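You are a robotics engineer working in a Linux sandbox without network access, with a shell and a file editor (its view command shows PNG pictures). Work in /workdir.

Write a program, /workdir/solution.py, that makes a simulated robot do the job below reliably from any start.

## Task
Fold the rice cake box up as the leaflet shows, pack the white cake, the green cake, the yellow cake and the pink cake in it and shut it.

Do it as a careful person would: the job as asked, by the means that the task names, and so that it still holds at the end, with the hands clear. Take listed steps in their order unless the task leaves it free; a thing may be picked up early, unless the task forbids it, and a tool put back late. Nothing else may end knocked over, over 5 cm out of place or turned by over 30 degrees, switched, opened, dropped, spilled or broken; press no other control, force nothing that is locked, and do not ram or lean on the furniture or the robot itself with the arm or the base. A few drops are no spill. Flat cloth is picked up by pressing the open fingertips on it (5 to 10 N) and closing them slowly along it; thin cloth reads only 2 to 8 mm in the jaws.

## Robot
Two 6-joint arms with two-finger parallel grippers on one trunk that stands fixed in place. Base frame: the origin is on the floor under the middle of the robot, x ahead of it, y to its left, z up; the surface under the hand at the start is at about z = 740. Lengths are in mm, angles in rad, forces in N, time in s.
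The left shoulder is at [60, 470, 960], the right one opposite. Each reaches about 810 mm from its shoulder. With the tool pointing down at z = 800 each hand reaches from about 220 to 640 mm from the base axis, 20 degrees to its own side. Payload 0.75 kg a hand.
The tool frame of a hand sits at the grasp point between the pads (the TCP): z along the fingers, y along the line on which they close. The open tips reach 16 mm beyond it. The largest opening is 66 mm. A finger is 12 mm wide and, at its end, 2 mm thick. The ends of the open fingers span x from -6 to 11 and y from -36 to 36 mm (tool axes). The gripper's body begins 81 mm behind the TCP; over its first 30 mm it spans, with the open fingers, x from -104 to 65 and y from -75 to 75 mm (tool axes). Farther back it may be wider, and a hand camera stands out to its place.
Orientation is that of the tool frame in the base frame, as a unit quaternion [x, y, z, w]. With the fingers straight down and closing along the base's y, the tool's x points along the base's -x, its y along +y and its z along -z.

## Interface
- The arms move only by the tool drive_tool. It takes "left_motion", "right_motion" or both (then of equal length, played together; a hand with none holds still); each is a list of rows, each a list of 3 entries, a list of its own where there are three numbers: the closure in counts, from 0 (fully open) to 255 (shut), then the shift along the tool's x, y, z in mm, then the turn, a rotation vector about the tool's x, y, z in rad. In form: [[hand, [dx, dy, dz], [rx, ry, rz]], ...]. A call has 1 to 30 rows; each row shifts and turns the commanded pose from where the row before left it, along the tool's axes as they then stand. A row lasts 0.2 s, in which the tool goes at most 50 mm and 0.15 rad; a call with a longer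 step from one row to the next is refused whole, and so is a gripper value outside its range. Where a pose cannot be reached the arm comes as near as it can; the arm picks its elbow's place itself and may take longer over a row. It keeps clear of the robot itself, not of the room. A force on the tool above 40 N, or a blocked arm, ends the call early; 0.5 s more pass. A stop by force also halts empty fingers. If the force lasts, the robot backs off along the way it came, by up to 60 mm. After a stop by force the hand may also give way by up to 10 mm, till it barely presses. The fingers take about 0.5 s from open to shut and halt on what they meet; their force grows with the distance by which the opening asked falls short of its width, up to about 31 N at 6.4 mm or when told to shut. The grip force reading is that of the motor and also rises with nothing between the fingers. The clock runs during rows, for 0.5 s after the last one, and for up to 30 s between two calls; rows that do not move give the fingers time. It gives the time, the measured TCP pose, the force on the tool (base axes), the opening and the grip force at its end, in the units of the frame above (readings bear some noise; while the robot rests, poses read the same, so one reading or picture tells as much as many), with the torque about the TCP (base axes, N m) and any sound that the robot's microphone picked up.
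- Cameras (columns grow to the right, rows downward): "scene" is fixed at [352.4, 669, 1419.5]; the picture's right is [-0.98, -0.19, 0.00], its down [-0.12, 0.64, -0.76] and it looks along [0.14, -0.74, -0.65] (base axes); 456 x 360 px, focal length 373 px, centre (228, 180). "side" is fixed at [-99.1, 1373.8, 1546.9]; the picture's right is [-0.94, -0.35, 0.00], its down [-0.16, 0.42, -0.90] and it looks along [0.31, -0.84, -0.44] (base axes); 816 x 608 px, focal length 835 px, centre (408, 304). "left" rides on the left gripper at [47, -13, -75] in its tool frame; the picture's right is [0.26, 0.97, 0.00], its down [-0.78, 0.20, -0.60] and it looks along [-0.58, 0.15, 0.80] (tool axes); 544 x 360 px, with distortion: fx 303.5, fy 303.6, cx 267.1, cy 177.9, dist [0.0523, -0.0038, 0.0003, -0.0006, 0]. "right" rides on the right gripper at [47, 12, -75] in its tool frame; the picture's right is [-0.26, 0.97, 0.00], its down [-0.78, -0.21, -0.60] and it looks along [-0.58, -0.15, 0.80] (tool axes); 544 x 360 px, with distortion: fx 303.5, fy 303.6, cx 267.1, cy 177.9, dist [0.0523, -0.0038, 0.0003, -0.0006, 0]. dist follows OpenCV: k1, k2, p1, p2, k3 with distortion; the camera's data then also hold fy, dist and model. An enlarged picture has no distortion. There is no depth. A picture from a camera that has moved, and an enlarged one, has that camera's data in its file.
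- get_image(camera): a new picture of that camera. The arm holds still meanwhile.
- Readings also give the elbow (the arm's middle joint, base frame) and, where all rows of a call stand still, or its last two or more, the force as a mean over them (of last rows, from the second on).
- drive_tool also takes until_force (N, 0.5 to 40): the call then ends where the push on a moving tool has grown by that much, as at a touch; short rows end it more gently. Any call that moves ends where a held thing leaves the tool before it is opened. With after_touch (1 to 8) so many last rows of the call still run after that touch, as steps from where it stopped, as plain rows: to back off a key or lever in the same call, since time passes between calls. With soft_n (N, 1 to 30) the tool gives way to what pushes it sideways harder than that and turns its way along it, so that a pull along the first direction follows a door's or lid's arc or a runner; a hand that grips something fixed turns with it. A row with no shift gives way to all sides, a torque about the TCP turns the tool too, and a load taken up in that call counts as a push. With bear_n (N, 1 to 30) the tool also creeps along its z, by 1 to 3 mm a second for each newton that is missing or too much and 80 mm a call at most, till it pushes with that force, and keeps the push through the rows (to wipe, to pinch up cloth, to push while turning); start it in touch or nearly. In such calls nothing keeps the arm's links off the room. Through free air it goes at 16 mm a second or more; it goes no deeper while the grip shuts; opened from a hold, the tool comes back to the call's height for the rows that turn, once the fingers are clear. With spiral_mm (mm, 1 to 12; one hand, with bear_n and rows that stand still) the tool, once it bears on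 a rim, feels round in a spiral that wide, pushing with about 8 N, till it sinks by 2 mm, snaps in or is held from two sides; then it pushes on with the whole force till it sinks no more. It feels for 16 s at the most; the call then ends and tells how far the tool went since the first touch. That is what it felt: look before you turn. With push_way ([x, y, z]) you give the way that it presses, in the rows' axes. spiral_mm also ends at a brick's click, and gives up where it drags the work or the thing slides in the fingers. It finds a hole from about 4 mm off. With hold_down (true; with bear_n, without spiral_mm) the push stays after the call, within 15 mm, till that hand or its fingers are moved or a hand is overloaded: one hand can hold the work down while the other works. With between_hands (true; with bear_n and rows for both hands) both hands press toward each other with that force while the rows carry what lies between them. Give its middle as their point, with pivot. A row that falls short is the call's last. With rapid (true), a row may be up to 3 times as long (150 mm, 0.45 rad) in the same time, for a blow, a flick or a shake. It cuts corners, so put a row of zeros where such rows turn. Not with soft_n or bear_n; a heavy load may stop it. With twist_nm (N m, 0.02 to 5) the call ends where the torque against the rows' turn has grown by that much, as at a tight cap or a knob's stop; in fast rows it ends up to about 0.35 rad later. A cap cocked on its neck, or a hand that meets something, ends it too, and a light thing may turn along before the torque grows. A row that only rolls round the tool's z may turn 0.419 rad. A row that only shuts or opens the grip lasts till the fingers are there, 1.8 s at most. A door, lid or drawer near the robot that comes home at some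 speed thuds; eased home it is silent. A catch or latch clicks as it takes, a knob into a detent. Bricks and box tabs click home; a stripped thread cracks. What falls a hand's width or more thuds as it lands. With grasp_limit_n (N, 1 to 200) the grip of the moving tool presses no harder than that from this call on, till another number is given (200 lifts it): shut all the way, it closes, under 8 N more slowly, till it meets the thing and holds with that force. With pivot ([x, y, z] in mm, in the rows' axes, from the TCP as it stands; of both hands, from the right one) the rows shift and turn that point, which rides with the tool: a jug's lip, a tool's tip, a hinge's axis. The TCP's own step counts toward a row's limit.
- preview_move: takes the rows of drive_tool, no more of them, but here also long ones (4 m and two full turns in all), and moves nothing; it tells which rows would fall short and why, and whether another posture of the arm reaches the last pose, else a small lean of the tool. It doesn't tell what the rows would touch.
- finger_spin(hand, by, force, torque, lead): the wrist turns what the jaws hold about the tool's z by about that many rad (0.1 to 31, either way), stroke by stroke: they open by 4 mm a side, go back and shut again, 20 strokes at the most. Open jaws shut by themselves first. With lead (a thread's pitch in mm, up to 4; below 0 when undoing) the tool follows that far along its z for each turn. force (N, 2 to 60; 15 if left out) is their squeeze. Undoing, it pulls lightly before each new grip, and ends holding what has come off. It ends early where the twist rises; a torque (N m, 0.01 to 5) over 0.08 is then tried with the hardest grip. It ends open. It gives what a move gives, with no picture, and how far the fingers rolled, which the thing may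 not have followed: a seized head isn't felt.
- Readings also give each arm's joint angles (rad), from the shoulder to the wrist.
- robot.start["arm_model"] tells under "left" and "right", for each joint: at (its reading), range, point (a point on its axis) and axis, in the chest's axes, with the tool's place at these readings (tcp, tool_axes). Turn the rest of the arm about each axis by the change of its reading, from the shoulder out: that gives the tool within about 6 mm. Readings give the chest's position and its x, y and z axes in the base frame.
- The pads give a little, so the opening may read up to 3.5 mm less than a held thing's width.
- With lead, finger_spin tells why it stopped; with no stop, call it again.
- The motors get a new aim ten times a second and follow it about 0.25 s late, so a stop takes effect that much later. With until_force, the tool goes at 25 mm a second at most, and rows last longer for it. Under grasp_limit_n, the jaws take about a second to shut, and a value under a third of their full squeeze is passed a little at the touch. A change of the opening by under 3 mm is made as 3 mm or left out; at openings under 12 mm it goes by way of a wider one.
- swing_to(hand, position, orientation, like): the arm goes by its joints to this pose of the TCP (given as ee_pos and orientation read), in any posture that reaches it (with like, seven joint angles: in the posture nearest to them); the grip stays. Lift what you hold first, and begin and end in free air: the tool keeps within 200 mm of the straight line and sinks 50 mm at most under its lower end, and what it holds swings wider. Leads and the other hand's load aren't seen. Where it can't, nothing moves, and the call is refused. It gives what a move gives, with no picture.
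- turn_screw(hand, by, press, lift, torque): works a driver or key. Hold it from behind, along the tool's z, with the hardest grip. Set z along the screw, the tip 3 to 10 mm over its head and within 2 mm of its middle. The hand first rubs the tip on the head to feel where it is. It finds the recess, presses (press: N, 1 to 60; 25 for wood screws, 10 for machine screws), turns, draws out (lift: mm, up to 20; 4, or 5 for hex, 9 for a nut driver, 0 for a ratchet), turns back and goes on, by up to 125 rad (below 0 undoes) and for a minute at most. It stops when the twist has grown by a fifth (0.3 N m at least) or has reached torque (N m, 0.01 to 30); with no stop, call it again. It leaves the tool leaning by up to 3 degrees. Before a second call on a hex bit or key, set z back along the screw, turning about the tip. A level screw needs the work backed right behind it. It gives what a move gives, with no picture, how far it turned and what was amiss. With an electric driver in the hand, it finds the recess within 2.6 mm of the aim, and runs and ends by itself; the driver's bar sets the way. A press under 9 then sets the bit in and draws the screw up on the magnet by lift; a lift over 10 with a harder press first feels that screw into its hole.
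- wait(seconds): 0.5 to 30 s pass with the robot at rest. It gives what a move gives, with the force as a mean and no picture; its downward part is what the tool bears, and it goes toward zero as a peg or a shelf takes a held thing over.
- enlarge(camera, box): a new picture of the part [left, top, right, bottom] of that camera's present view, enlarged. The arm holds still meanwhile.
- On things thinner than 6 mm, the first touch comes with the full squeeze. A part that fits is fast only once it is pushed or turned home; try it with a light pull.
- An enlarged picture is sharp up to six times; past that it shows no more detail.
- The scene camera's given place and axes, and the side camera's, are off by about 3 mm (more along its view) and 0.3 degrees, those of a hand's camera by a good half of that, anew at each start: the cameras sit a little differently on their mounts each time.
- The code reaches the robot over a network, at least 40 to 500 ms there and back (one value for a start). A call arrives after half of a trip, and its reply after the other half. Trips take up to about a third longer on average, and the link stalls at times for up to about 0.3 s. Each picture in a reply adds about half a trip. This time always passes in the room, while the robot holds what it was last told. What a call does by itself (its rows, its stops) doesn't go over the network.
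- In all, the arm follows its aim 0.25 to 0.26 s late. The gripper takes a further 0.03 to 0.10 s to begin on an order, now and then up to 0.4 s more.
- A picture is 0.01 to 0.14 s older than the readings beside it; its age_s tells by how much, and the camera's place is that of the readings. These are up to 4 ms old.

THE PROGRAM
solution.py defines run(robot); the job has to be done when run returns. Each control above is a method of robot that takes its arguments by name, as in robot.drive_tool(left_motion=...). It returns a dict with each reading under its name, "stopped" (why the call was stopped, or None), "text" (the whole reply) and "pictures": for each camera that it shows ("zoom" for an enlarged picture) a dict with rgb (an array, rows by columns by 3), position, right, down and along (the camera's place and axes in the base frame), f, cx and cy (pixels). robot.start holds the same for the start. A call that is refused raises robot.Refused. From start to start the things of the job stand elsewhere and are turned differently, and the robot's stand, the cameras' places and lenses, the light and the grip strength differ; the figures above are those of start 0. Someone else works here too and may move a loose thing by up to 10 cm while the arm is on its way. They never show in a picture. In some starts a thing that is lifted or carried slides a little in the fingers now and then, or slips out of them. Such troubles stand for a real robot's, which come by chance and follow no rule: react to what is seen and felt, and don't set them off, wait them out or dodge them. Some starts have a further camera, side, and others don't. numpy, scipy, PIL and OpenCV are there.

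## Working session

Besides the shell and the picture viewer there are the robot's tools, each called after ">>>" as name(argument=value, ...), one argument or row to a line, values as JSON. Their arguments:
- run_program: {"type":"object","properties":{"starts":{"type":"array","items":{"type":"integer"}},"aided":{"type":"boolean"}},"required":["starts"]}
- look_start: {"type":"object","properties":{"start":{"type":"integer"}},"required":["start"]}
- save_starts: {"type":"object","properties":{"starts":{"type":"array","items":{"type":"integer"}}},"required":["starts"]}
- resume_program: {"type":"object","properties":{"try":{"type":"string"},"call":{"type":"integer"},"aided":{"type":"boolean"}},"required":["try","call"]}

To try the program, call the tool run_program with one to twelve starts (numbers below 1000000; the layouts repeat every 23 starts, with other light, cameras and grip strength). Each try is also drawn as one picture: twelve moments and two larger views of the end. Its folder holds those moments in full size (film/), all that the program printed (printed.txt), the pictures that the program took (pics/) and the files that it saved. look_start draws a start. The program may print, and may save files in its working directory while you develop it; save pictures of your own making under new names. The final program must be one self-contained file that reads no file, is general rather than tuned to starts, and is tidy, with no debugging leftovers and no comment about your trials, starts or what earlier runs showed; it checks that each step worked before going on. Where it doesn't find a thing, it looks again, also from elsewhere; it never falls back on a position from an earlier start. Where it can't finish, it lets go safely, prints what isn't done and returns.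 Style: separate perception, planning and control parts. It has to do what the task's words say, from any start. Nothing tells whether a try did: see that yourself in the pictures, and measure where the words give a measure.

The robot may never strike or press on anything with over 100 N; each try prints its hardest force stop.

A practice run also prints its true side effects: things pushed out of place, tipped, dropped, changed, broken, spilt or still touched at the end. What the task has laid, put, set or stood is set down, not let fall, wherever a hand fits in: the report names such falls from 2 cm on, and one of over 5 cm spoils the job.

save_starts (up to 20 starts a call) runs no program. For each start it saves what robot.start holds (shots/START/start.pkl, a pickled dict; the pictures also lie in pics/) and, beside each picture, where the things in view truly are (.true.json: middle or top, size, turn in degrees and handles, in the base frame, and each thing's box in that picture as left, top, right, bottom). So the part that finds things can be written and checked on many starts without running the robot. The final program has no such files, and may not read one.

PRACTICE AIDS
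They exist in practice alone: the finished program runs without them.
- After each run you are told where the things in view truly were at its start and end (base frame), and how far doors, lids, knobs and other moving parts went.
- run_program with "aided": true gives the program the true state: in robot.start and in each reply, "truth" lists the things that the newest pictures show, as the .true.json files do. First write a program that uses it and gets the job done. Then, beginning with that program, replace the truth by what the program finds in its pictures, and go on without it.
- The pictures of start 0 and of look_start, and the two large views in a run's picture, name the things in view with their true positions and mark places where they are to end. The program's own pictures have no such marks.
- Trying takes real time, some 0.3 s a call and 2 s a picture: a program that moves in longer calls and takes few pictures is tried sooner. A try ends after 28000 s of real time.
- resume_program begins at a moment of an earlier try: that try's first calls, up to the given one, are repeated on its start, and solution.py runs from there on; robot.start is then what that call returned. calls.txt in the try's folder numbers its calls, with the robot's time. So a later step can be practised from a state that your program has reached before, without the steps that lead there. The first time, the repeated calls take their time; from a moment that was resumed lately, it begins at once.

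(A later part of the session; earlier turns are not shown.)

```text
truly, parts that move: rice cake box left back ear turns from 90 (shut) to 0 (open) degrees: 0 at the start, -33.8 to 161.9 on the way, 89.4 at the end; rice cake box back wall turns from 90 (shut) to 0 (open) degrees: -0 at the start, -10.1 to 90.5 on the way, 87.4 at the end; rice cake box left side turns from 90 (shut) to 0 (open) degrees: 0 at the start, -0.2 to 149.4 on the way, 89.5 at the end; rice cake box left lid wing turns from 90 (shut) to 0 (open) degrees: 0 at the start, 0 to 170.4 on the way, 92.5 at the end; rice cake box lid turns from 90 (shut) to 0 (open) degrees: 0 at the start, -1.7 to 92.8 on the way, 92.5 at the end; rice cake box right back ear turns from 90 (shut) to 0 (open) degrees: 0 at the start, -18.3 to 161.1 on the way, 89.4 at the end; rice cake box right side turns from 90 (shut) to 0 (open) degrees: 0 at the start, -0.1 to 142.2 on the way, 89.5 at the end; rice cake box front wall turns from 90 (shut) to 0 (open) degrees: -0 at the start, -0.1 to 91.5 on the way, 89.5 at the end
END

start 95: the program ran to its end; ended at 1364 s after 824 calls; force stops 1, the hardest at 40 N; side effects: none; picture: runs/089_start95/film.png
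truly, at the start (base frame, mm): rice cake box middle [291.0, 102.0, 741.0], turned -108.0 degrees; white cake middle [434.0, -360.0, 767.0], turned 62.0 degrees; rice cake box inside top [292.0, 101.0, 743.0], turned -108.0 degrees; green cake middle [476.0, -274.0, 767.0], turned 70.0 degrees; yellow cake middle [348.0, -318.0, 767.0], turned 58.0 degrees; pink cake middle [390.0, -232.0, 767.0], turned 66.0 degrees; rice cake box right side middle [256.0, -4.0, 741.0], turned to 0.0 degrees (shut 90.0, open 0.0); rice cake box right back ear middle [356.0, -36.0, 741.0], turned to 0.0 degrees (shut 90.0, open 0.0); rice cake box back wall middle [392.0, 69.0, 741.0], turned to -0.0 degrees (shut 90.0, open 0.0); rice cake box right front ear middle [154.0, 30.0, 741.0], turned to -0.0 degrees (shut 90.0, open 0.0); rice cake box right lid wing middle [459.0, -60.0, 741.0], turned to 0.0 degrees (shut 90.0, open 0.0); rice cake box front wall middle [190.0, 135.0, 741.0], turned to -0.0 degrees (shut 90.0, open 0.0); rice cake box wall top middle [163.0, 144.0, 741.0], turned to -0.0 degrees (shut 90.0, open 0.0); rice cake box lid middle [487.0, 37.0, 741.0], turned to 0.0 degrees (shut 90.0, open 0.0); rice cake box inner wall middle [137.0, 153.0, 741.0], turned to -0.0 degrees (shut 90.0, open 0.0); rice cake box left side middle [325.0, 208.0, 741.0], turned to 0.0 degrees (shut 90.0, open 0.0)
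truly, at the end (base frame, mm): rice cake box middle [390.0, -34.0, 741.0], turned -38.0 degrees; white cake middle [386.0, 14.0, 758.0], turned 51.0 degrees; rice cake box inside top [391.0, -32.0, 743.0], turned -38.0 degrees; green cake middle [344.0, -34.0, 758.0], turned 142.0 degrees; yellow cake middle [440.0, -27.0, 758.0], turned -37.0 degrees; pink cake middle [402.0, -78.0, 758.0], turned 141.0 degrees; rice cake box wall top middle [342.0, -96.0, 791.0], turned to 75.6 degrees (shut 90.0, open 0.0); rice cake box right front ear middle [387.0, -131.0, 766.0], turned to 89.6 degrees (shut 90.0, open 0.0); rice cake box lid flap middle [347.0, -89.0, 771.0], turned to 87.4 degrees (shut 90.0, open 0.0); rice cake box front wall middle [340.0, -98.0, 766.0], turned to 89.6 degrees (shut 90.0, open 0.0); rice cake box inner wall middle [344.0, -93.0, 768.0], turned to 103.3 degrees (shut 90.0, open 0.0); rice cake box left front ear middle [297.0, -60.0, 766.0], turned to 89.6 degrees (shut 90.0, open 0.0); rice cake box lid middle [395.0, -28.0, 791.0], turned to 92.2 degrees (shut 90.0, open 0.0); cake board middle [412.0, -297.0, 746.0], turned 64.0 degrees; rice cake box right lid wing middle [457.0, -81.0, 772.0], turned to 90.6 degrees (shut 90.0, open 0.0); rice cake box right side middle [459.0, -87.0, 766.0], turned to 89.5 degrees (shut 90.0, open 0.0)
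truly, parts that move: rice cake box right side turns from 90 (shut) to 0 (open) degrees: 0 at the start, -0.3 to 147.5 on the way, 89.5 at the end; rice cake box right back ear turns from 90 (shut) to 0 (open) degrees: 0 at the start, -26.4 to 160 on the way, 89.7 at the end; rice cake box back wall turns from 90 (shut) to 0 (open) degrees: -0 at the start, -8.9 to 90.6 on the way, 87.4 at the end; rice cake box right front ear turns from 90 (shut) to 0 (open) degrees: -0 at the start, -25.8 to 155 on the way, 89.6 at the end; rice cake box right lid wing turns from 90 (shut) to 0 (open) degrees: 0 at the start, 0 to 170.3 on the way, 90.6 at the end; rice cake box front wall turns from 90 (shut) to 0 (open) degrees: -0 at the start, -0.2 to 91 on the way, 89.6 at the end; rice cake box wall top turns from 90 (shut) to 0 (open) degrees: -0 at the start, -0.1 to 92.1 on the way, 75.6 at the end; rice cake box lid turns from 90 (shut) to 0 (open) degrees: 0 at the start, -1.8 to 92.9 on the way, 92.2 at the end
END

start 96: the program ran to its end; ended at 1480 s after 889 calls; force stops 2, the hardest at 40 N; side effects: none; picture: runs/089_start96/film.png
truly, at the start (base frame, mm): rice cake box middle [440.0, 220.0, 741.0], turned -33.0 degrees; white cake middle [457.0, -176.0, 767.0], turned 87.0 degrees; rice cake box inside top [441.0, 222.0, 743.0], turned -33.0 degrees; green cake middle [458.0, -80.0, 767.0], turned 95.0 degrees; yellow cake middle [361.0, -175.0, 767.0], turned 83.0 degrees; pink cake middle [362.0, -79.0, 767.0], turned 91.0 degrees; rice cake box front wall middle [382.0, 131.0, 741.0], turned to -0.0 degrees (shut 90.0, open 0.0); rice cake box left front ear middle [288.0, 191.0, 741.0], turned to -0.0 degrees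 (shut 90.0, open 0.0); rice cake box wall top middle [367.0, 108.0, 741.0], turned to -0.0 degrees (shut 90.0, open 0.0); rice cake box left side middle [347.0, 281.0, 741.0], turned to 0.0 degrees (shut 90.0, open 0.0); rice cake box inner wall middle [352.0, 85.0, 741.0], turned to -0.0 degrees (shut 90.0, open 0.0); rice cake box right front ear middle [475.0, 70.0, 741.0], turned to -0.0 degrees (shut 90.0, open 0.0); rice cake box right side middle [533.0, 160.0, 741.0], turned to 0.0 degrees (shut 90.0, open 0.0); rice cake box back wall middle [498.0, 310.0, 741.0], turned to -0.0 degrees (shut 90.0, open 0.0); rice cake box left back ear middle [405.0, 369.0, 741.0], turned to 0.0 degrees (shut 90.0, open 0.0); rice cake box right back ear middle [591.0, 249.0, 741.0], turned to 0.0 degrees (shut 90.0, open 0.0)
truly, at the end (base frame, mm): rice cake box middle [338.0, 156.0, 741.0], turned -31.0 degrees; white cake middle [326.0, 204.0, 758.0], turned 150.0 degrees; rice cake box inside top [339.0, 157.0, 743.0], turned -31.0 degrees; green cake middle [295.0, 153.0, 758.0], turned 149.0 degrees; yellow cake middle [386.0, 170.0, 758.0], turned -32.0 degrees; pink cake middle [350.0, 115.0, 758.0], turned 60.0 degrees; rice cake box left back ear middle [328.0, 254.0, 766.0], turned to 89.4 degrees (shut 90.0, open 0.0); rice cake box left lid wing middle [271.0, 201.0, 772.0], turned to 91.9 degrees (shut 90.0, open 0.0); rice cake box back wall middle [381.0, 227.0, 766.0], turned to 87.4 degrees (shut 90.0, open 0.0); rice cake box left side middle [264.0, 201.0, 766.0], turned to 89.5 degrees (shut 90.0, open 0.0); rice cake box lid middle [342.0, 162.0, 791.0], turned to 92.1 degrees (shut 90.0, open 0.0); cake board middle [410.0, -128.0, 746.0], turned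 89.0 degrees; rice cake box right back ear middle [429.0, 193.0, 766.0], turned to 89.4 degrees (shut 90.0, open 0.0); rice cake box left front ear middle [249.0, 118.0, 766.0], turned to 89.6 degrees (shut 90.0, open 0.0); rice cake box wall top middle [298.0, 89.0, 791.0], turned to 80.7 degrees (shut 90.0, open 0.0); rice cake box lid flap middle [302.0, 96.0, 772.0], turned to 87.5 degrees (shut 90.0, open 0.0)
truly, parts that move: rice cake box front wall turns from 90 (shut) to 0 (open) degrees: -0 at the start, -0.1 to 90.5 on the way, 89.5 at the end; rice cake box left front ear turns from 90 (shut) to 0 (open) degrees: -0 at the start, -36.7 to 151.6 on the way, 89.6 at the end; rice cake box wall top turns from 90 (shut) to 0 (open) degrees: -0 at the start, -0 to 97.4 on the way, 80.7 at the end; rice cake box left side turns from 90 (shut) to 0 (open) degrees: 0 at the start, -0.3 to 150.6 on the way, 89.5 at the end; rice cake box inner wall turns from 90 (shut) to 0 (open) degrees: -0 at the start, -0.1 to 110.5 on the way, 98.4 at the end; rice cake box right front ear turns from 90 (shut) to 0 (open) degrees: -0 at the start, -24.3 to 160.5 on the way, 89.6 at the end; rice cake box right side turns from 90 (shut) to 0 (open) degrees: 0 at the start, 0 to 145.2 on the way, 89.5 at the end; rice cake box back wall turns from 90 (shut) to 0 (open) degrees: -0 at the start, -4.5 to 90.5 on the way, 87.4 at the end
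END

start 97: the program ran to its end; ended at 1316 s after 822 calls; force stops 3, the hardest at 40 N; side effects: none; picture: runs/089_start97/film.png
truly, at the start (base frame, mm): rice cake box middle [356.0, 286.0, 741.0], turned -67.0 degrees; white cake middle [457.0, -85.0, 767.0], turned -157.0 degrees; rice cake box inside top [358.0, 287.0, 743.0], turned -67.0 degrees; green cake middle [369.0, -125.0, 767.0], turned -149.0 degrees; yellow cake middle [497.0, -173.0, 767.0], turned -161.0 degrees; pink cake middle [409.0, -212.0, 767.0], turned -153.0 degrees; cake board middle [433.0, -149.0, 746.0], turned -155.0 degrees; rice cake box right front ear middle [300.0, 142.0, 741.0], turned to -0.0 degrees (shut 90.0, open 0.0); rice cake box right side middle [399.0, 184.0, 741.0], turned to 0.0 degrees (shut 90.0, open 0.0); rice cake box front wall middle [258.0, 245.0, 741.0], turned to -0.0 degrees (shut 90.0, open 0.0); rice cake box wall top middle [232.0, 234.0, 741.0], turned to -0.0 degrees (shut 90.0, open 0.0); rice cake box inner wall middle [207.0, 224.0, 741.0], turned to 0.0 degrees (shut 90.0, open 0.0); rice cake box right back ear middle [497.0, 225.0, 741.0], turned to 0.0 degrees (shut 90.0, open 0.0); rice cake box back wall middle [454.0, 328.0, 741.0], turned to -0.0 degrees (shut 90.0, open 0.0); rice cake box left front ear middle [214.0, 347.0, 741.0], turned to -0.0 degrees (shut 90.0, open 0.0); rice cake box left side middle [313.0, 389.0, 741.0], turned to 0.0 degrees (shut 90.0, open 0.0)
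truly, at the end (base frame, mm): rice cake box middle [334.0, 108.0, 741.0], turned -26.0 degrees; white cake middle [318.0, 158.0, 758.0], turned 155.0 degrees; green cake middle [290.0, 100.0, 758.0], turned 157.0 degrees; yellow cake middle [382.0, 128.0, 758.0], turned 155.0 degrees; pink cake middle [353.0, 72.0, 758.0], turned -23.0 degrees; rice cake box left back ear middle [314.0, 205.0, 766.0], turned to 89.6 degrees (shut 90.0, open 0.0); rice cake box back wall middle [369.0, 183.0, 766.0], turned to 87.4 degrees (shut 90.0, open 0.0); cake board middle [433.0, -149.0, 746.0], turned -155.0 degrees; rice cake box left lid wing middle [262.0, 147.0, 773.0], turned to 91.5 degrees (shut 90.0, open 0.0); rice cake box wall top middle [300.0, 38.0, 791.0], turned to 78.8 degrees (shut 90.0, open 0.0); rice cake box left side middle [255.0, 146.0, 766.0], turned to 89.5 degrees (shut 90.0, open 0.0); rice cake box lid middle [337.0, 115.0, 791.0], turned to 91.9 degrees (shut 90.0, open 0.0); rice cake box front wall middle [298.0, 35.0, 766.0], turned to 89.5 degrees (shut 90.0, open 0.0); rice cake box lid flap middle [303.0, 45.0, 772.0], turned to 87.7 degrees (shut 90.0, open 0.0); rice cake box inner wall middle [301.0, 41.0, 768.0], turned to 100.2 degrees (shut 90.0, open 0.0); rice cake box right back ear middle [421.0, 154.0, 766.0], turned to 89.4 degrees (shut 90.0, open 0.0)
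truly, parts that move: rice cake box right front ear turns from 90 (shut) to 0 (open) degrees: -0 at the start, -24.7 to 161.1 on the way, 89.8 at the end; rice cake box right side turns from 90 (shut) to 0 (open) degrees: 0 at the start, 0 to 147.2 on the way, 89.5 at the end; rice cake box front wall turns from 90 (shut) to 0 (open) degrees: -0 at the start, -0.1 to 90.6 on the way, 89.5 at the end; rice cake box wall top turns from 90 (shut) to 0 (open) degrees: -0 at the start, -0 to 97.2 on the way, 78.8 at the end; rice cake box inner wall turns from 90 (shut) to 0 (open) degrees: 0 at the start, 0 to 108.6 on the way, 100.2 at the end; rice cake box right back ear turns from 90 (shut) to 0 (open) degrees: 0 at the start, -26.1 to 160.8 on the way, 89.4 at the end; rice cake box back wall turns from 90 (shut) to 0 (open) degrees: -0 at the start, -9 to 90.5 on the way, 87.4 at the end; rice cake box left front ear turns from 90 (shut) to 0 (open) degrees: -0 at the start, -34 to 157.9 on the way, 89.6 at the end
END

start 98: the program ran to its end; ended at 1598 s after 853 calls; force stops 5, the hardest at 40 N; side effects: none; picture: runs/089_start98/film.png
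truly, at the start (base frame, mm): rice cake box middle [338.0, 238.0, 741.0], turned -94.0 degrees; white cake middle [473.0, -109.0, 767.0], turned 137.0 degrees; rice cake box inside top [340.0, 238.0, 743.0], turned -94.0 degrees; green cake middle [400.0, -46.0, 767.0], turned 145.0 degrees; yellow cake middle [410.0, -182.0, 767.0], turned 133.0 degrees; pink cake middle [338.0, -119.0, 767.0], turned 141.0 degrees; rice cake box right side middle [330.0, 127.0, 741.0], turned to 0.0 degrees (shut 90.0, open 0.0); cake board middle [405.0, -114.0, 746.0], turned 139.0 degrees; rice cake box right front ear middle [223.0, 135.0, 741.0], turned to -0.0 degrees (shut 90.0, open 0.0); rice cake box right back ear middle [435.0, 120.0, 741.0], turned to 0.0 degrees (shut 90.0, open 0.0); rice cake box front wall middle [232.0, 245.0, 741.0], turned to -0.0 degrees (shut 90.0, open 0.0); rice cake box back wall middle [444.0, 230.0, 741.0], turned to -0.0 degrees (shut 90.0, open 0.0); rice cake box wall top middle [204.0, 247.0, 741.0], turned to -0.0 degrees (shut 90.0, open 0.0); rice cake box inner wall middle [177.0, 249.0, 741.0], turned to 0.0 degrees (shut 90.0, open 0.0); rice cake box right lid wing middle [541.0, 122.0, 741.0], turned to 0.0 degrees (shut 90.0, open 0.0); rice cake box left side middle [346.0, 349.0, 741.0], turned to 0.0 degrees (shut 90.0, open 0.0)
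truly, at the end (base frame, mm): rice cake box middle [336.0, 159.0, 741.0], turned -37.0 degrees; white cake middle [328.0, 209.0, 758.0], turned -127.0 degrees; rice cake box inside top [337.0, 161.0, 743.0], turned -37.0 degrees; green cake middle [292.0, 158.0, 758.0], turned 144.0 degrees; yellow cake middle [384.0, 170.0, 758.0], turned -126.0 degrees; pink cake middle [346.0, 118.0, 758.0], turned -127.0 degrees; rice cake box left back ear middle [335.0, 258.0, 766.0], turned to 89.4 degrees (shut 90.0, open 0.0); rice cake box left lid wing middle [273.0, 211.0, 772.0], turned to 92.7 degrees (shut 90.0, open 0.0); rice cake box left side middle [266.0, 211.0, 766.0], turned to 89.5 degrees (shut 90.0, open 0.0); rice cake box back wall middle [385.0, 226.0, 766.0], turned to 87.4 degrees (shut 90.0, open 0.0); rice cake box lid middle [340.0, 165.0, 791.0], turned to 92.5 degrees (shut 90.0, open 0.0); cake board middle [406.0, -116.0, 746.0], turned 139.0 degrees; rice cake box right back ear middle [430.0, 187.0, 766.0], turned to 89.4 degrees (shut 90.0, open 0.0); rice cake box left front ear middle [243.0, 131.0, 766.0], turned to 89.6 degrees (shut 90.0, open 0.0); rice cake box wall top middle [289.0, 96.0, 791.0], turned to 81.0 degrees (shut 90.0, open 0.0); rice cake box lid flap middle [294.0, 103.0, 771.0], turned to 87.1 degrees (shut 90.0, open 0.0)
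truly, parts that move: rice cake box right side turns from 90 (shut) to 0 (open) degrees: 0 at the start, 0 to 147.5 on the way, 89.5 at the end; rice cake box right front ear turns from 90 (shut) to 0 (open) degrees: -0 at the start, -25.9 to 161.3 on the way, 89.6 at the end; rice cake box right back ear turns from 90 (shut) to 0 (open) degrees: 0 at the start, -26.5 to 161.2 on the way, 89.4 at the end; rice cake box front wall turns from 90 (shut) to 0 (open) degrees: -0 at the start, -0 to 90.5 on the way, 89.5 at the end; rice cake box back wall turns from 90 (shut) to 0 (open) degrees: -0 at the start, -4.5 to 90.6 on the way, 87.4 at the end; rice cake box wall top turns from 90 (shut) to 0 (open) degrees: -0 at the start, -0.1 to 97.1 on the way, 81 at the end; rice cake box inner wall turns from 90 (shut) to 0 (open) degrees: 0 at the start, -0.1 to 106.2 on the way, 98 at the end; rice cake box right lid wing turns from 90 (shut) to 0 (open) degrees: 0 at the start, 0 to 169.7 on the way, 93.7 at the end
END

start 99: the program ran to its end; ended at 1615 s after 924 calls; force stops 1, the hardest at 40 N; side effects: none; picture: runs/089_start99/film.png
truly, at the start (base frame, mm): rice cake box middle [327.0, 148.0, 741.0], turned -70.0 degrees; white cake middle [374.0, -194.0, 767.0], turned -29.0 degrees; rice cake box inside top [329.0, 149.0, 743.0], turned -70.0 degrees; green cake middle [459.0, -237.0, 767.0], turned -21.0 degrees; yellow cake middle [416.0, -108.0, 767.0], turned -33.0 degrees; pink cake middle [502.0, -151.0, 767.0], turned -25.0 degrees; rice cake box right side middle [365.0, 44.0, 741.0], turned to 0.0 degrees (shut 90.0, open 0.0); rice cake box back wall middle [427.0, 185.0, 741.0], turned to -0.0 degrees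 (shut 90.0, open 0.0); rice cake box front wall middle [227.0, 112.0, 741.0], turned to -0.0 degrees (shut 90.0, open 0.0); rice cake box right back ear middle [464.0, 80.0, 741.0], turned to 0.0 degrees (shut 90.0, open 0.0); rice cake box right front ear middle [264.0, 7.0, 741.0], turned to -0.0 degrees (shut 90.0, open 0.0); cake board middle [438.0, -173.0, 746.0], turned -27.0 degrees; rice cake box wall top middle [201.0, 102.0, 741.0], turned to -0.0 degrees (shut 90.0, open 0.0); rice cake box left side middle [289.0, 253.0, 741.0], turned to 0.0 degrees (shut 90.0, open 0.0); rice cake box inner wall middle [175.0, 93.0, 741.0], turned to -0.0 degrees (shut 90.0, open 0.0); rice cake box left back ear middle [388.0, 289.0, 741.0], turned to 0.0 degrees (shut 90.0, open 0.0)
truly, at the end (base frame, mm): rice cake box middle [364.0, 99.0, 742.0], turned -40.0 degrees; white cake middle [374.0, -194.0, 767.0], turned -29.0 degrees; rice cake box inside top [365.0, 100.0, 743.0], turned -40.0 degrees; green cake middle [459.0, -237.0, 767.0], turned -21.0 degrees; yellow cake middle [416.0, -108.0, 767.0], turned -33.0 degrees; pink cake middle [502.0, -151.0, 767.0], turned -25.0 degrees; rice cake box left lid wing middle [424.0, 324.0, 742.0], turned to 1.2 degrees (shut 90.0, open 0.0); cake board middle [438.0, -173.0, 746.0], turned -27.0 degrees; rice cake box left back ear middle [371.0, 198.0, 766.0], turned to 86.6 degrees (shut 90.0, open 0.0); rice cake box inner wall middle [305.0, 30.0, 801.0], turned to 39.7 degrees (shut 90.0, open 0.0); rice cake box wall top middle [292.0, 14.0, 783.0], turned to 52.9 degrees (shut 90.0, open 0.0); rice cake box right front ear middle [357.0, -3.0, 769.0], turned to 81.8 degrees (shut 90.0, open 0.0); rice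 cake box left side middle [298.0, 155.0, 766.0], turned to 89.3 degrees (shut 90.0, open 0.0); rice cake box front wall middle [301.0, 25.0, 761.0], turned to 51.6 degrees (shut 90.0, open 0.0); rice cake box lid middle [499.0, 257.0, 741.0], turned to 0.2 degrees (shut 90.0, open 0.0); rice cake box back wall middle [433.0, 180.0, 742.0], turned to -0.2 degrees (shut 90.0, open 0.0)
truly, parts that move: rice cake box right side turns from 90 (shut) to 0 (open) degrees: 0 at the start, 0 to 144.7 on the way, 83 at the end; rice cake box back wall turns from 90 (shut) to 0 (open) degrees: -0 at the start, -11.6 to 14.1 on the way, -0.2 at the end; rice cake box front wall turns from 90 (shut) to 0 (open) degrees: -0 at the start, -0.2 to 91.3 on the way, 51.6 at the end; rice cake box right back ear turns from 90 (shut) to 0 (open) degrees: 0 at the start, -19.4 to 161.5 on the way, 86 at the end; rice cake box right front ear turns from 90 (shut) to 0 (open) degrees: -0 at the start, -17.5 to 156.3 on the way, 81.8 at the end; rice cake box wall top turns from 90 (shut) to 0 (open) degrees: -0 at the start, -7.6 to 96.4 on the way, 52.9 at the end; rice cake box left side turns from 90 (shut) to 0 (open) degrees: 0 at the start, -0.2 to 157 on the way, 89.3 at the end; rice cake box inner wall turns from 90 (shut) to 0 (open) degrees: -0 at the start, -1.8 to 110.9 on the way, 39.7 at the end
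GIVEN UP at 12 the inner wall does not click in

start 100: the program ran to its end; ended at 1405 s after 783 calls; force stops 2, the hardest at 40 N; side effects: none; picture: runs/089_start100/film.png
truly, at the start (base frame, mm): rice cake box middle [327.0, 133.0, 741.0], turned -112.0 degrees; white cake middle [409.0, -184.0, 767.0], turned 163.0 degrees; rice cake box inside top [328.0, 132.0, 743.0], turned -112.0 degrees; green cake middle [316.0, -160.0, 767.0], turned 171.0 degrees; yellow cake middle [385.0, -277.0, 767.0], turned 159.0 degrees; pink cake middle [292.0, -253.0, 767.0], turned 167.0 degrees; cake board middle [351.0, -219.0, 746.0], turned 165.0 degrees; rice cake box right side middle [285.0, 30.0, 741.0], turned to 0.0 degrees (shut 90.0, open 0.0); rice cake box right back ear middle [383.0, -10.0, 741.0], turned to 0.0 degrees (shut 90.0, open 0.0); rice cake box back wall middle [425.0, 93.0, 741.0], turned to -0.0 degrees (shut 90.0, open 0.0); rice cake box right front ear middle [185.0, 71.0, 741.0], turned to -0.0 degrees (shut 90.0, open 0.0); rice cake box right lid wing middle [484.0, -40.0, 741.0], turned to 0.0 degrees (shut 90.0, open 0.0); rice cake box front wall middle [228.0, 173.0, 741.0], turned to -0.0 degrees (shut 90.0, open 0.0); rice cake box lid middle [519.0, 55.0, 741.0], turned to 0.0 degrees (shut 90.0, open 0.0); rice cake box left side middle [369.0, 236.0, 741.0], turned to 0.0 degrees (shut 90.0, open 0.0); rice cake box left back ear middle [466.0, 196.0, 741.0], turned to 0.0 degrees (shut 90.0, open 0.0)
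truly, at the end (base frame, mm): rice cake box middle [421.0, 61.0, 741.0], turned -36.0 degrees; white cake middle [414.0, 111.0, 758.0], turned -36.0 degrees; rice cake box inside top [422.0, 62.0, 743.0], turned -36.0 degrees; green cake middle [378.0, 59.0, 758.0], turned -35.0 degrees; yellow cake middle [468.0, 70.0, 758.0], turned -126.0 degrees; pink cake middle [429.0, 17.0, 758.0], turned 54.0 degrees; cake board middle [351.0, -219.0, 746.0], turned 165.0 degrees; rice cake box wall top middle [375.0, -3.0, 791.0], turned to 77.0 degrees (shut 90.0, open 0.0); rice cake box right front ear middle [422.0, -36.0, 766.0], turned to 89.6 degrees (shut 90.0, open 0.0); rice cake box front wall middle [373.0, -5.0, 766.0], turned to 89.6 degrees (shut 90.0, open 0.0); rice cake box lid flap middle [380.0, 4.0, 773.0], turned to 88.0 degrees (shut 90.0, open 0.0); rice cake box inner wall middle [377.0, 0.0, 768.0], turned to 102.0 degrees (shut 90.0, open 0.0); rice cake box left front ear middle [329.0, 31.0, 766.0], turned to 89.6 degrees (shut 90.0, open 0.0); rice cake box left back ear middle [419.0, 159.0, 766.0], turned to 89.4 degrees (shut 90.0, open 0.0); rice cake box left lid wing middle [358.0, 111.0, 773.0], turned to 93.2 degrees (shut 90.0, open 0.0); rice cake box left side middle [351.0, 111.0, 766.0], turned to 90.1 degrees (shut 90.0, open 0.0)
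truly, parts that move: rice cake box right side turns from 90 (shut) to 0 (open) degrees: 0 at the start, -0.3 to 145.6 on the way, 89.5 at the end; rice cake box right back ear turns from 90 (shut) to 0 (open) degrees: 0 at the start, -21.6 to 161.1 on the way, 89.8 at the end; rice cake box back wall turns from 90 (shut) to 0 (open) degrees: -0 at the start, -7.6 to 90.6 on the way, 87.3 at the end; rice cake box right front ear turns from 90 (shut) to 0 (open) degrees: -0 at the start, -20.1 to 160.8 on the way, 89.6 at the end; rice cake box right lid wing turns from 90 (shut) to 0 (open) degrees: 0 at the start, 0 to 171.6 on the way, 94.4 at the end; rice cake box front wall turns from 90 (shut) to 0 (open) degrees: -0 at the start, -0 to 90.5 on the way, 89.6 at the end; rice cake box lid turns from 90 (shut) to 0 (open) degrees: 0 at the start, -1.8 to 92.4 on the way, 91.5 at the end; rice cake box left side turns from 90 (shut) to 0 (open) degrees: 0 at the start, -0.2 to 145.6 on the way, 90.1 at the end
END

start 101: the program ran to its end; ended at 1501 s after 814 calls; force stops 0; side effects: none; picture: runs/089_start101/film.png
truly, at the start (base frame, mm): rice cake box middle [269.0, 150.0, 741.0], turned -108.0 degrees; white cake middle [475.0, -230.0, 767.0], turned 82.0 degrees; rice cake box inside top [271.0, 149.0, 743.0], turned -108.0 degrees; green cake middle [485.0, -134.0, 767.0], turned 90.0 degrees; yellow cake middle [379.0, -220.0, 767.0], turned 78.0 degrees; pink cake middle [389.0, -124.0, 767.0], turned 86.0 degrees; cake board middle [432.0, -177.0, 746.0], turned 84.0 degrees; rice cake box right lid wing middle [439.0, -10.0, 741.0], turned to 0.0 degrees (shut 90.0, open 0.0); rice cake box back wall middle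 [371.0, 118.0, 741.0], turned to -0.0 degrees (shut 90.0, open 0.0); rice cake box right back ear middle [336.0, 12.0, 741.0], turned to 0.0 degrees (shut 90.0, open 0.0); rice cake box right side middle [236.0, 44.0, 741.0], turned to 0.0 degrees (shut 90.0, open 0.0); rice cake box left back ear middle [403.0, 224.0, 741.0], turned to 0.0 degrees (shut 90.0, open 0.0); rice cake box lid middle [467.0, 87.0, 741.0], turned to 0.0 degrees (shut 90.0, open 0.0); rice cake box left side middle [303.0, 256.0, 741.0], turned to 0.0 degrees (shut 90.0, open 0.0); rice cake box front wall middle [168.0, 182.0, 741.0], turned to -0.0 degrees (shut 90.0, open 0.0); rice cake box left lid wing middle [500.0, 182.0, 741.0], turned to 0.0 degrees (shut 90.0, open 0.0)
truly, at the end (base frame, mm): rice cake box middle [340.0, 62.0, 741.0], turned -17.0 degrees; white cake middle [320.0, 111.0, 758.0], turned -17.0 degrees; rice cake box inside top [341.0, 64.0, 743.0], turned -17.0 degrees; green cake middle [300.0, 50.0, 758.0], turned 164.0 degrees; yellow cake middle [385.0, 87.0, 758.0], turned -109.0 degrees; pink cake middle [367.0, 30.0, 758.0], turned 163.0 degrees; rice cake box wall top middle [318.0, -13.0, 791.0], turned to 80.6 degrees (shut 90.0, open 0.0); cake board middle [432.0, -177.0, 746.0], turned 84.0 degrees; rice cake box front wall middle [317.0, -16.0, 766.0], turned to 89.5 degrees (shut 90.0, open 0.0); rice cake box lid flap middle [320.0, -5.0, 771.0], turned to 87.4 degrees (shut 90.0, open 0.0); rice cake box inner wall middle [319.0, -9.0, 767.0], turned to 98.4 degrees (shut 90.0, open 0.0); rice cake box left front ear middle [263.0, 4.0, 766.0], turned to 89.6 degrees (shut 90.0, open 0.0); rice cake box left back ear middle [307.0, 154.0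, 766.0], turned to 89.9 degrees (shut 90.0, open 0.0); rice cake box back wall middle [365.0, 142.0, 766.0], turned to 87.4 degrees (shut 90.0, open 0.0); rice cake box lid middle [343.0, 69.0, 791.0], turned to 92.2 degrees (shut 90.0, open 0.0); rice cake box right lid wing middle [419.0, 43.0, 772.0], turned to 94.1 degrees (shut 90.0, open 0.0)
truly, parts that move: rice cake box right lid wing turns from 90 (shut) to 0 (open) degrees: 0 at the start, 0 to 169.7 on the way, 94.1 at the end; rice cake box back wall turns from 90 (shut) to 0 (open) degrees: -0 at the start, -8.7 to 90.6 on the way, 87.4 at the end; rice cake box right back ear turns from 90 (shut) to 0 (open) degrees: 0 at the start, -24.9 to 161.3 on the way, 89.4 at the end; rice cake box right side turns from 90 (shut) to 0 (open) degrees: 0 at the start, 0 to 146.9 on the way, 89.5 at the end; rice cake box left back ear turns from 90 (shut) to 0 (open) degrees: 0 at the start, -27.9 to 161.6 on the way, 89.9 at the end; rice cake box lid turns from 90 (shut) to 0 (open) degrees: 0 at the start, -1.8 to 92.6 on the way, 92.2 at the end; rice cake box left side turns from 90 (shut) to 0 (open) degrees: 0 at the start, -0.2 to 146.8 on the way, 89.8 at the end; rice cake box front wall turns from 90 (shut) to 0 (open) degrees: -0 at the start, -0.1 to 90.6 on the way, 89.5 at the end
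END

start 102: the program ran to its end; ended at 1755 s after 995 calls; force stops 4, the hardest at 46 N; side effects: none; picture: runs/089_start102/film.png
truly, at the start (base frame, mm): rice cake box middle [405.0, 295.0, 741.0], turned -65.0 degrees; white cake middle [529.0, -86.0, 767.0], turned 143.0 degrees; rice cake box inside top [406.0, 296.0, 743.0], turned -65.0 degrees; green cake middle [451.0, -30.0, 767.0], turned 151.0 degrees; yellow cake middle [474.0, -164.0, 767.0], turned 139.0 degrees; pink cake middle [396.0, -109.0, 767.0], turned 147.0 degrees; rice cake box right side middle [452.0, 194.0, 741.0], turned to 0.0 degrees (shut 90.0, open 0.0); rice cake box front wall middle [308.0, 250.0, 741.0], turned to -0.0 degrees (shut 90.0, open 0.0); rice cake box right front ear middle [354.0, 149.0, 741.0], turned to -0.0 degrees (shut 90.0, open 0.0); rice cake box wall top middle [283.0, 238.0, 741.0], turned to -0.0 degrees (shut 90.0, open 0.0); rice cake box back wall middle [501.0, 340.0, 741.0], turned to -0.0 degrees (shut 90.0, open 0.0); rice cake box inner wall middle [258.0, 227.0, 741.0], turned to 0.0 degrees (shut 90.0, open 0.0); rice cake box right back ear middle [547.0, 239.0, 741.0], turned to 0.0 degrees (shut 90.0, open 0.0); rice cake box left side middle [358.0, 396.0, 741.0], turned to 0.0 degrees (shut 90.0, open 0.0); cake board middle [462.0, -97.0, 746.0], turned 145.0 degrees; rice cake box left front ear middle [260.0, 350.0, 741.0], turned to -0.0 degrees (shut 90.0, open 0.0)
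truly, at the end (base frame, mm): rice cake box middle [334.0, 120.0, 741.0], turned -35.0 degrees; white cake middle [319.0, 160.0, 758.0], turned 144.0 degrees; green cake middle [289.0, 116.0, 758.0], turned -127.0 degrees; yellow cake middle [390.0, 139.0, 758.0], turned 145.0 degrees; pink cake middle [349.0, 76.0, 758.0], turned 144.0 degrees; rice cake box left back ear middle [330.0, 218.0, 766.0], turned to 89.5 degrees (shut 90.0, open 0.0); rice cake box left lid wing middle [268.0, 171.0, 773.0], turned to 87.8 degrees (shut 90.0, open 0.0); rice cake box back wall middle [381.0, 188.0, 766.0], turned to 87.4 degrees (shut 90.0, open 0.0); rice cake box left side middle [263.0, 170.0, 766.0], turned to 89.5 degrees (shut 90.0, open 0.0); rice cake box lid middle [338.0, 126.0, 792.0], turned to 91.8 degrees (shut 90.0, open 0.0); rice cake box wall top middle [289.0, 56.0, 791.0], turned to 79.8 degrees (shut 90.0, open 0.0); cake board middle [462.0, -98.0, 746.0], turned 145.0 degrees; rice cake box front wall middle [287.0, 53.0, 766.0], turned to 89.5 degrees (shut 90.0, open 0.0); rice cake box lid flap middle [294.0, 63.0, 773.0], turned to 87.8 degrees (shut 90.0, open 0.0); rice cake box inner wall middle [291.0, 59.0, 768.0], turned to 99.2 degrees (shut 90.0, open 0.0); rice cake box right lid wing middle [403.0, 76.0, 773.0], turned to 89.7 degrees (shut 90.0, open 0.0)
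truly, parts that move: rice cake box right side turns from 90 (shut) to 0 (open) degrees: 0 at the start, 0 to 145.2 on the way, 89.5 at the end; rice cake box front wall turns from 90 (shut) to 0 (open) degrees: -0 at the start, -0.1 to 91.1 on the way, 89.5 at the end; rice cake box right front ear turns from 90 (shut) to 0 (open) degrees: -0 at the start, -18 to 160.5 on the way, 89.6 at the end; rice cake box wall top turns from 90 (shut) to 0 (open) degrees: -0 at the start, -0 to 97.8 on the way, 79.8 at the end; rice cake box back wall turns from 90 (shut) to 0 (open) degrees: -0 at the start, -8.6 to 90.6 on the way, 87.4 at the end; rice cake box inner wall turns from 90 (shut) to 0 (open) degrees: 0 at the start, -0.1 to 110.1 on the way, 99.2 at the end; rice cake box right back ear turns from 90 (shut) to 0 (open) degrees: 0 at the start, -19.8 to 161.7 on the way, 90.2 at the end; rice cake box left side turns from 90 (shut) to 0 (open) degrees: 0 at the start, -0.2 to 156.5 on the way, 89.5 at the end
END

start 103: the program ran to its end; ended at 1340 s after 806 calls; force stops 0; side effects: none; picture: runs/089_start103/film.png
truly, at the start (base frame, mm): rice cake box middle [291.0, 197.0, 741.0], turned -69.0 degrees; white cake middle [419.0, -182.0, 767.0], turned 32.0 degrees; rice cake box inside top [292.0, 197.0, 743.0], turned -69.0 degrees; green cake middle [499.0, -128.0, 767.0], turned 40.0 degrees; yellow cake middle [365.0, -102.0, 767.0], turned 28.0 degrees; pink cake middle [445.0, -48.0, 767.0], turned 36.0 degrees; cake board middle [432.0, -115.0, 746.0], turned 34.0 degrees; rice cake box back wall middle [390.0, 234.0, 741.0], turned to -0.0 degrees (shut 90.0, open 0.0); rice cake box lid middle [484.0,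 270.0, 741.0], turned to 0.0 degrees (shut 90.0, open 0.0); rice cake box left back ear middle [350.0, 338.0, 741.0], turned to 0.0 degrees (shut 90.0, open 0.0); rice cake box right back ear middle [429.0, 130.0, 741.0], turned to 0.0 degrees (shut 90.0, open 0.0); rice cake box left lid wing middle [452.0, 365.0, 741.0], turned to 0.0 degrees (shut 90.0, open 0.0); rice cake box right lid wing middle [523.0, 177.0, 741.0], turned to 0.0 degrees (shut 90.0, open 0.0); rice cake box left side middle [251.0, 301.0, 741.0], turned to 0.0 degrees (shut 90.0, open 0.0); rice cake box right side middle [330.0, 93.0, 741.0], turned to 0.0 degrees (shut 90.0, open 0.0); rice cake box lid flap middle [575.0, 304.0, 741.0], turned to 0.0 degrees (shut 90.0, open 0.0)
truly, at the end (base frame, mm): rice cake box middle [321.0, 133.0, 741.0], turned -27.0 degrees; white cake middle [310.0, 186.0, 758.0], turned 154.0 degrees; rice cake box inside top [322.0, 134.0, 743.0], turned -27.0 degrees; green cake middle [279.0, 126.0, 758.0], turned 62.0 degrees; yellow cake middle [372.0, 150.0, 758.0], turned 153.0 degrees; pink cake middle [341.0, 93.0, 758.0], turned 63.0 degrees; rice cake box left back ear middle [305.0, 229.0, 766.0], turned to 89.6 degrees (shut 90.0, open 0.0); rice cake box back wall middle [359.0, 205.0, 766.0], turned to 89.9 degrees (shut 90.0, open 0.0); rice cake box left lid wing middle [249.0, 173.0, 768.0], turned to 87.9 degrees (shut 90.0, open 0.0); rice cake box left side middle [244.0, 173.0, 766.0], turned to 89.7 degrees (shut 90.0, open 0.0); rice cake box lid middle [323.0, 137.0, 787.0], turned to 92.6 degrees (shut 90.0, open 0.0); cake board middle [432.0, -115.0, 746.0], turned 34.0 degrees; rice cake box right back ear middle [410.0, 175.0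, 766.0], turned to 89.6 degrees (shut 90.0, open 0.0); rice cake box wall top middle [285.0, 63.0, 791.0], turned to 80.2 degrees (shut 90.0, open 0.0); rice cake box right front ear middle [336.0, 37.0, 766.0], turned to 89.6 degrees (shut 90.0, open 0.0); rice cake box front wall middle [283.0, 60.0, 766.0], turned to 89.5 degrees (shut 90.0, open 0.0)
truly, parts that move: rice cake box back wall turns from 90 (shut) to 0 (open) degrees: -0 at the start, -5.8 to 90.5 on the way, 89.9 at the end; rice cake box lid turns from 90 (shut) to 0 (open) degrees: 0 at the start, -2 to 92.6 on the way, 92.6 at the end; rice cake box left back ear turns from 90 (shut) to 0 (open) degrees: 0 at the start, -38.5 to 160.2 on the way, 89.6 at the end; rice cake box right back ear turns from 90 (shut) to 0 (open) degrees: 0 at the start, -16.6 to 161.9 on the way, 89.6 at the end; rice cake box left lid wing turns from 90 (shut) to 0 (open) degrees: 0 at the start, 0 to 159.9 on the way, 87.9 at the end; rice cake box right lid wing turns from 90 (shut) to 0 (open) degrees: 0 at the start, 0 to 168 on the way, 90.2 at the end; rice cake box left side turns from 90 (shut) to 0 (open) degrees: 0 at the start, -0.2 to 149.4 on the way, 89.7 at the end; rice cake box right side turns from 90 (shut) to 0 (open) degrees: 0 at the start, 0 to 141.7 on the way, 89.5 at the end
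END
```

```bash
cd /workdir; sed -n '/===== 7/,$p' runs/089_start99/log.txt | cut -c1-210 | head -90
```

```text
308 ===== 7 folding in the left front ear t=514 cpu=32
308 route [378 299 3.9] -> [406 383 -20.1] 7 1s
308 reach Slide m=22 l+1+1
311 look lr 286/388 [378 299 3.9] err[-3.0 2.0 -0.0] beL=-17(-29) feR=-7(-2)
314 gripped l A/B [4.8 85 25.8] [4.8 86 25.8] gap 1.8 F [1.6 -0.2 3.2] q [13, 18, 126, 6, 33, 19] 32.8
320 look lr 306/396 [406 387 -21.0] err[-3.0 3.0 0.0] feL=-30(-29) beL=-18(-29) feR=-7(-2)
320 reach EarRoll m=22 l-1+1
323 look lr 318/439 [407 387 -20.9] err[-2.0 3.0 0.0] sL=87(88) beL=-18(-29) feR=-6(-2)
326 gripped l A/B [-116 109 28.4] [-117 108 28.4] gap 1.8 F [2.4 3.0 1.8] q [-15, 13, 135, 7, 32, -63] 33.3
333 look lr 238/341,208/337,214/360,238/340,208/335,212/360 [437 405 -4.7] err[-4.0 1.0 0.0] feL=78(76) beL=-19(-29) feR=-6(-2) beR=-4(-3)
333 ===== 8 folding in the right front ear t=552 cpu=36
333 route [437 405 -4.7] -> [409 405 -16.7] 3 1s
333 reach Slide m=22 l+1+1
336 look lr 272/366 [437 405 -4.9] err[-4.0 1.0 0.0] beL=-23(-29) feR=-6(-2) beR=-6(-3)
339 gripped l A/B [5.1 84 26.4] [5.1 85 26.4] gap 1.8 F [0.7 0.5 2.0] q [-5, 26, 111, 6, 41, -8] 33.1
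345 look lr 282/367 [410 409 -16.3] err[-4.0 2.0 -0.0] beL=-23(-29) feR=-6(-2)
345 reach EarRoll m=22 l+1+1
348 look lr 324/412 [411 409 -16.3] err[-3.0 2.0 -0.0] beR=-4(-3)
351 gripped l A/B [-123 -93 29.0] [-123 -91 29.3] gap 1.8 F [0.2 0.7 1.5] q [36, 9, 144, -14, 30, 44] 32.7
357 look lr 276/332,261/334,266/340,278/332,262/334,265/339 [418 397 -24.3] err[-3.0 2.0 -0.0] sL=90(88) beL=-26(-29) sR=80(80) feR=81(81)
357 ===== 9 folding in the left back ear t=587 cpu=40
357 route [418 397 -24.3] -> [334 313 11.7] 7 1s
357 reach Slide m=22 l+1+1
360 look lr 328/362 [418 397 -24.4] err[-3.0 2.0 -0.0] beL=-29(-29)
363 gripped l A/B [4.3 85 24.6] [4.3 87 24.5] gap 1.8 F [3.6 1.6 2.5] q [-2, 27, 110, 3, 42, -22] 32.8
369 look lr 330/418 [339 310 10.4] err[-4.0 1.0 -1.0]
369 reach EarRoll m=22 l-1+1
372 look lr 292/384 [339 310 10.4] err[-4.0 1.0 -1.0] feL=75(76)
375 gripped l A/B [118 108 29.5] [119 107 29.5] gap 1.8 F [3.0 0.4 1.9] q [3, 24, 115, 4, 39, 46] 33.1
382 LOST lr 26/370,21/362,14/368 [339 310 10.4] err[46 -72 43] beL=-29(48)
384 look lrSCSI 600/872,624/869,588/908 [291 383 -34] err[-2.0 1.0 -1.0] beL=49(48) sR=84(83)
384 route [291 383 -34] -> [319 369 -21.6] 3 1s
384 reach Slide m=22 l+1+1
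387 look lr 337/397 [291 383 -34] err[-2.0 1.0 -1.0] feL=73(76)
390 gripped l A/B [5.3 84 25.7] [5.3 86 25.8] gap 1.8 F [3.4 0.6 1.9] q [3, 13, 136, 2, 29, -25] 33.2
396 look lr 317/394 [320 372 -22.5] err[-2.0 2.0 -1.0] feL=72(76)
396 reach EarRoll m=22 l+1+1
400 look lr 282/388 [320 372 -22.5] err[-2.0 2.0 -1.0] sL=93(90) feL=72(76) sR=81(83)
403 gripped l A/B [105 53 27.7] [104 52 27.7] gap 1.8 F [-2.9 0.2 2.4] q [14, 26, 112, -1, 41, 131] 32.7
409 look lr 296/383,277/382,274/378,294/383,276/382,274/378 [315 387 -32] err[-1.0 1.0 0.0] feL=73(76) beL=79(81)
409 reach EarRoll m=22 l+1+1
412 look lr 297/398 [315 387 -32] err[-1.0 1.0 0.0] feL=73(76) beL=78(81)
415 gripped l A/B [88 43 28.3] [87 43 28.3] gap 1.8 F [3.9 0.0 6.5] q [15, 22, 119, -1, 37, 94] 33.4
421 look lr 288/365,269/366,288/365,288/365,269/365,288/365 [312 398 -38] err[-2.0 2.0 -1.0] sL=93(90) feL=72(76) beL=84(86)
421 route [312 398 -38] -> [326 370 -25.7] 3 1s
421 reach Slide m=22 l+1+1
424 look lr 348/400 [312 398 -38] err[-2.0 2.0 -1.0] feL=72(76)
427 gripped l A/B [4.3 85 25.6] [4.3 87 25.7] gap 1.8 F [-0.7 1.2 1.4] q [2, 15, 132, -2, 30, -27] 32.9
433 look lr 322/378 [334 371 -26.9] err[-1.0 2.0 -1.0] feL=71(76)
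433 reach EarRoll m=22 l+1+1
436 look lr 271/385 [334 371 -26.9] err[-1.0 2.0 -1.0] feL=72(76)
439 gripped l A/B [84 39 27.7] [82 39 27.7] gap 1.8 F [3.0 -0.0 3.4] q [16, 24, 115, -2, 39, 94] 33.8
445 look lr 286/373,263/372,286/373,285/373,262/372,285/373 [332 381 -32] err[-2.0 1.0 -0.0] sL=93(90) feL=72(76)
445 ===== 10 folding in the right back ear t=721 cpu=59
445 reach EarRoll m=12 l-1+1
449 look lr 281/390 [332 381 -32] err[-2.0 1.0 -0.0] sL=93(90)
452 gripped l A/B [123 -94 30.0] [123 -93 30] gap 1.8 F [0.9 -0.3 2.2] q [40, 28, 108, -10, 45, -162] 32.9
458 look lr 252/354,242/350,246/350,252/354,242/350,246/350 [316 378 -24.3] err[-2.0 2.0 -0.0] sL=95(90) feL=70(76) beR=82(81)
458 reach EarRoll m=22 l-1+1
461 look lr 257/364 [316 378 -24.4] err[-2.0 2.0 -0.0] sL=95(90) feL=70(76)
464 gripped l A/B [87 -45 36] [85 -45 36] gap 1.8 F [4.7 -0.6 6.2] q [33, 21, 119, -11, 40, -75] 32.6
470 look lr 252/359,240/352,253/358,252/359,240/354,252/358 [309 373 -22.3] err[-2.0 2.0 -0.0] sL=96(89) feL=69(76) beR=89(88)
470 ===== 11 raising the front wall t=767 cpu=63
470 route [309 373 -22.3] -> [407 219 19.7] 12 1s
470 reach Slide m=22 l+1+1
473 look lr 310/390 [309 373 -22.4] err[-2.0 2.0 -0.0] sL=93(89) feL=70(76)
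476 gripped l A/B [4.5 84 23.3] [4.5 85 23.4] gap 1.8 F [-1.6 -0.2 0.4] q [5, 14, 136, -3, 28, -8] 33.1
482 look lr 295/332 [422 219 19.4] err[-4.0 0.0 -1.0] feL=70(76)
482 reach FrontCurl m=13 l+1+1 r+1+1
485 look lr 294/328 [422 219 19.4] err[-4.0 0.0 -1.0] feL=70(76) beL=87(87)
488 gripped l A/B [7.3 85 26.0] [7.3 87 26.1] gap 1.8 F [4.1 -2.8 6.1] q [26, 25, 114, 1, 40, 52] 33.2
493 look rSC 362/442 [420 218 19.5] err[-4.0 -1.0 -1.0] feL=71(76)
506 look lrSC 610/794,609/768,660/794,596/774 [420 217 19.8] err[-3.0 0.0 -0.0] F=45(47) T=5(1) sL=88(89) feL=71(86)
506 reach FrontCurl m=15 l+1+1 r+1+1
509 look lr 314/384 [420 217 19.8] err[-3.0 0.0 -0.0] T=5(1) feL=71(86)
512 gripped l A/B [4.0 85 26.3] [4.0 87 26.2] gap 1.8 F [0.6 -0.7 3.3] q [26, 24, 116, 4, 38, 50] 32.8
517 look rSC 386/443 [422 215 19.3] err[-3.0 -1.0 0.0] T=5(1) feL=71(86)
530 look lrSC 662/832,612/760,586/800,586/790 [424 217 20.5] err[-4.0 -1.0 -0.0] T=22(7) I=-10(1) feL=71(87)
530 reach FrontCurl m=11 l+1+1 r+1+1
533 look lr 310/390 [424 217 20.6] err[-4.0 -1.0 -0.0] F=46(50) T=20(7) I=-9(1) feL=70(87)
536 gripped l A/B [2.9 88 24.5] [2.9 90 24.5] gap 1.8 F [-2.0 1.8 3.2] q [26, 24, 116, 3, 39, 51] 33.3
541 look rSC 373/452 [426 218 20.1] err[-4.0 -1.0 0.0] tilt1 F=46(49) T=18(7) I=-5(1) feL=70(87) beR=86(87)
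554 look lrSC 612/774,596/724,594/804,592/780 [428 219 21.3] err[-4.0 0.0 -1.0] F=50(50) T=56(7) I=34(1) feL=71(87)
554 ===== 12 locking the inner wall t=938 cpu=71
554 route [428 219 21.3] -> [344 107 51] 9 1s
554 reach Slide m=22 l+1+1
557 look lr 280/352 [428 220 21.4] err[-4.0 1.0 -1.0] T=56(7) I=34(1) feL=71(87)
560 gripped l A/B [1.4 89 24.3] [1.4 91 24.4] gap 1.8 F [-2.8 3.5 2.7] q [25, 25, 115, 3, 39, 52] 33.4
566 look lr 221/296 [349 111 51] err[-5.0 1.0 -0.0] T=56(7) I=34(1) feL=71(87) sR=79(78)
566 reach FrontTuck m=14 l+1+1 r+1+1
```

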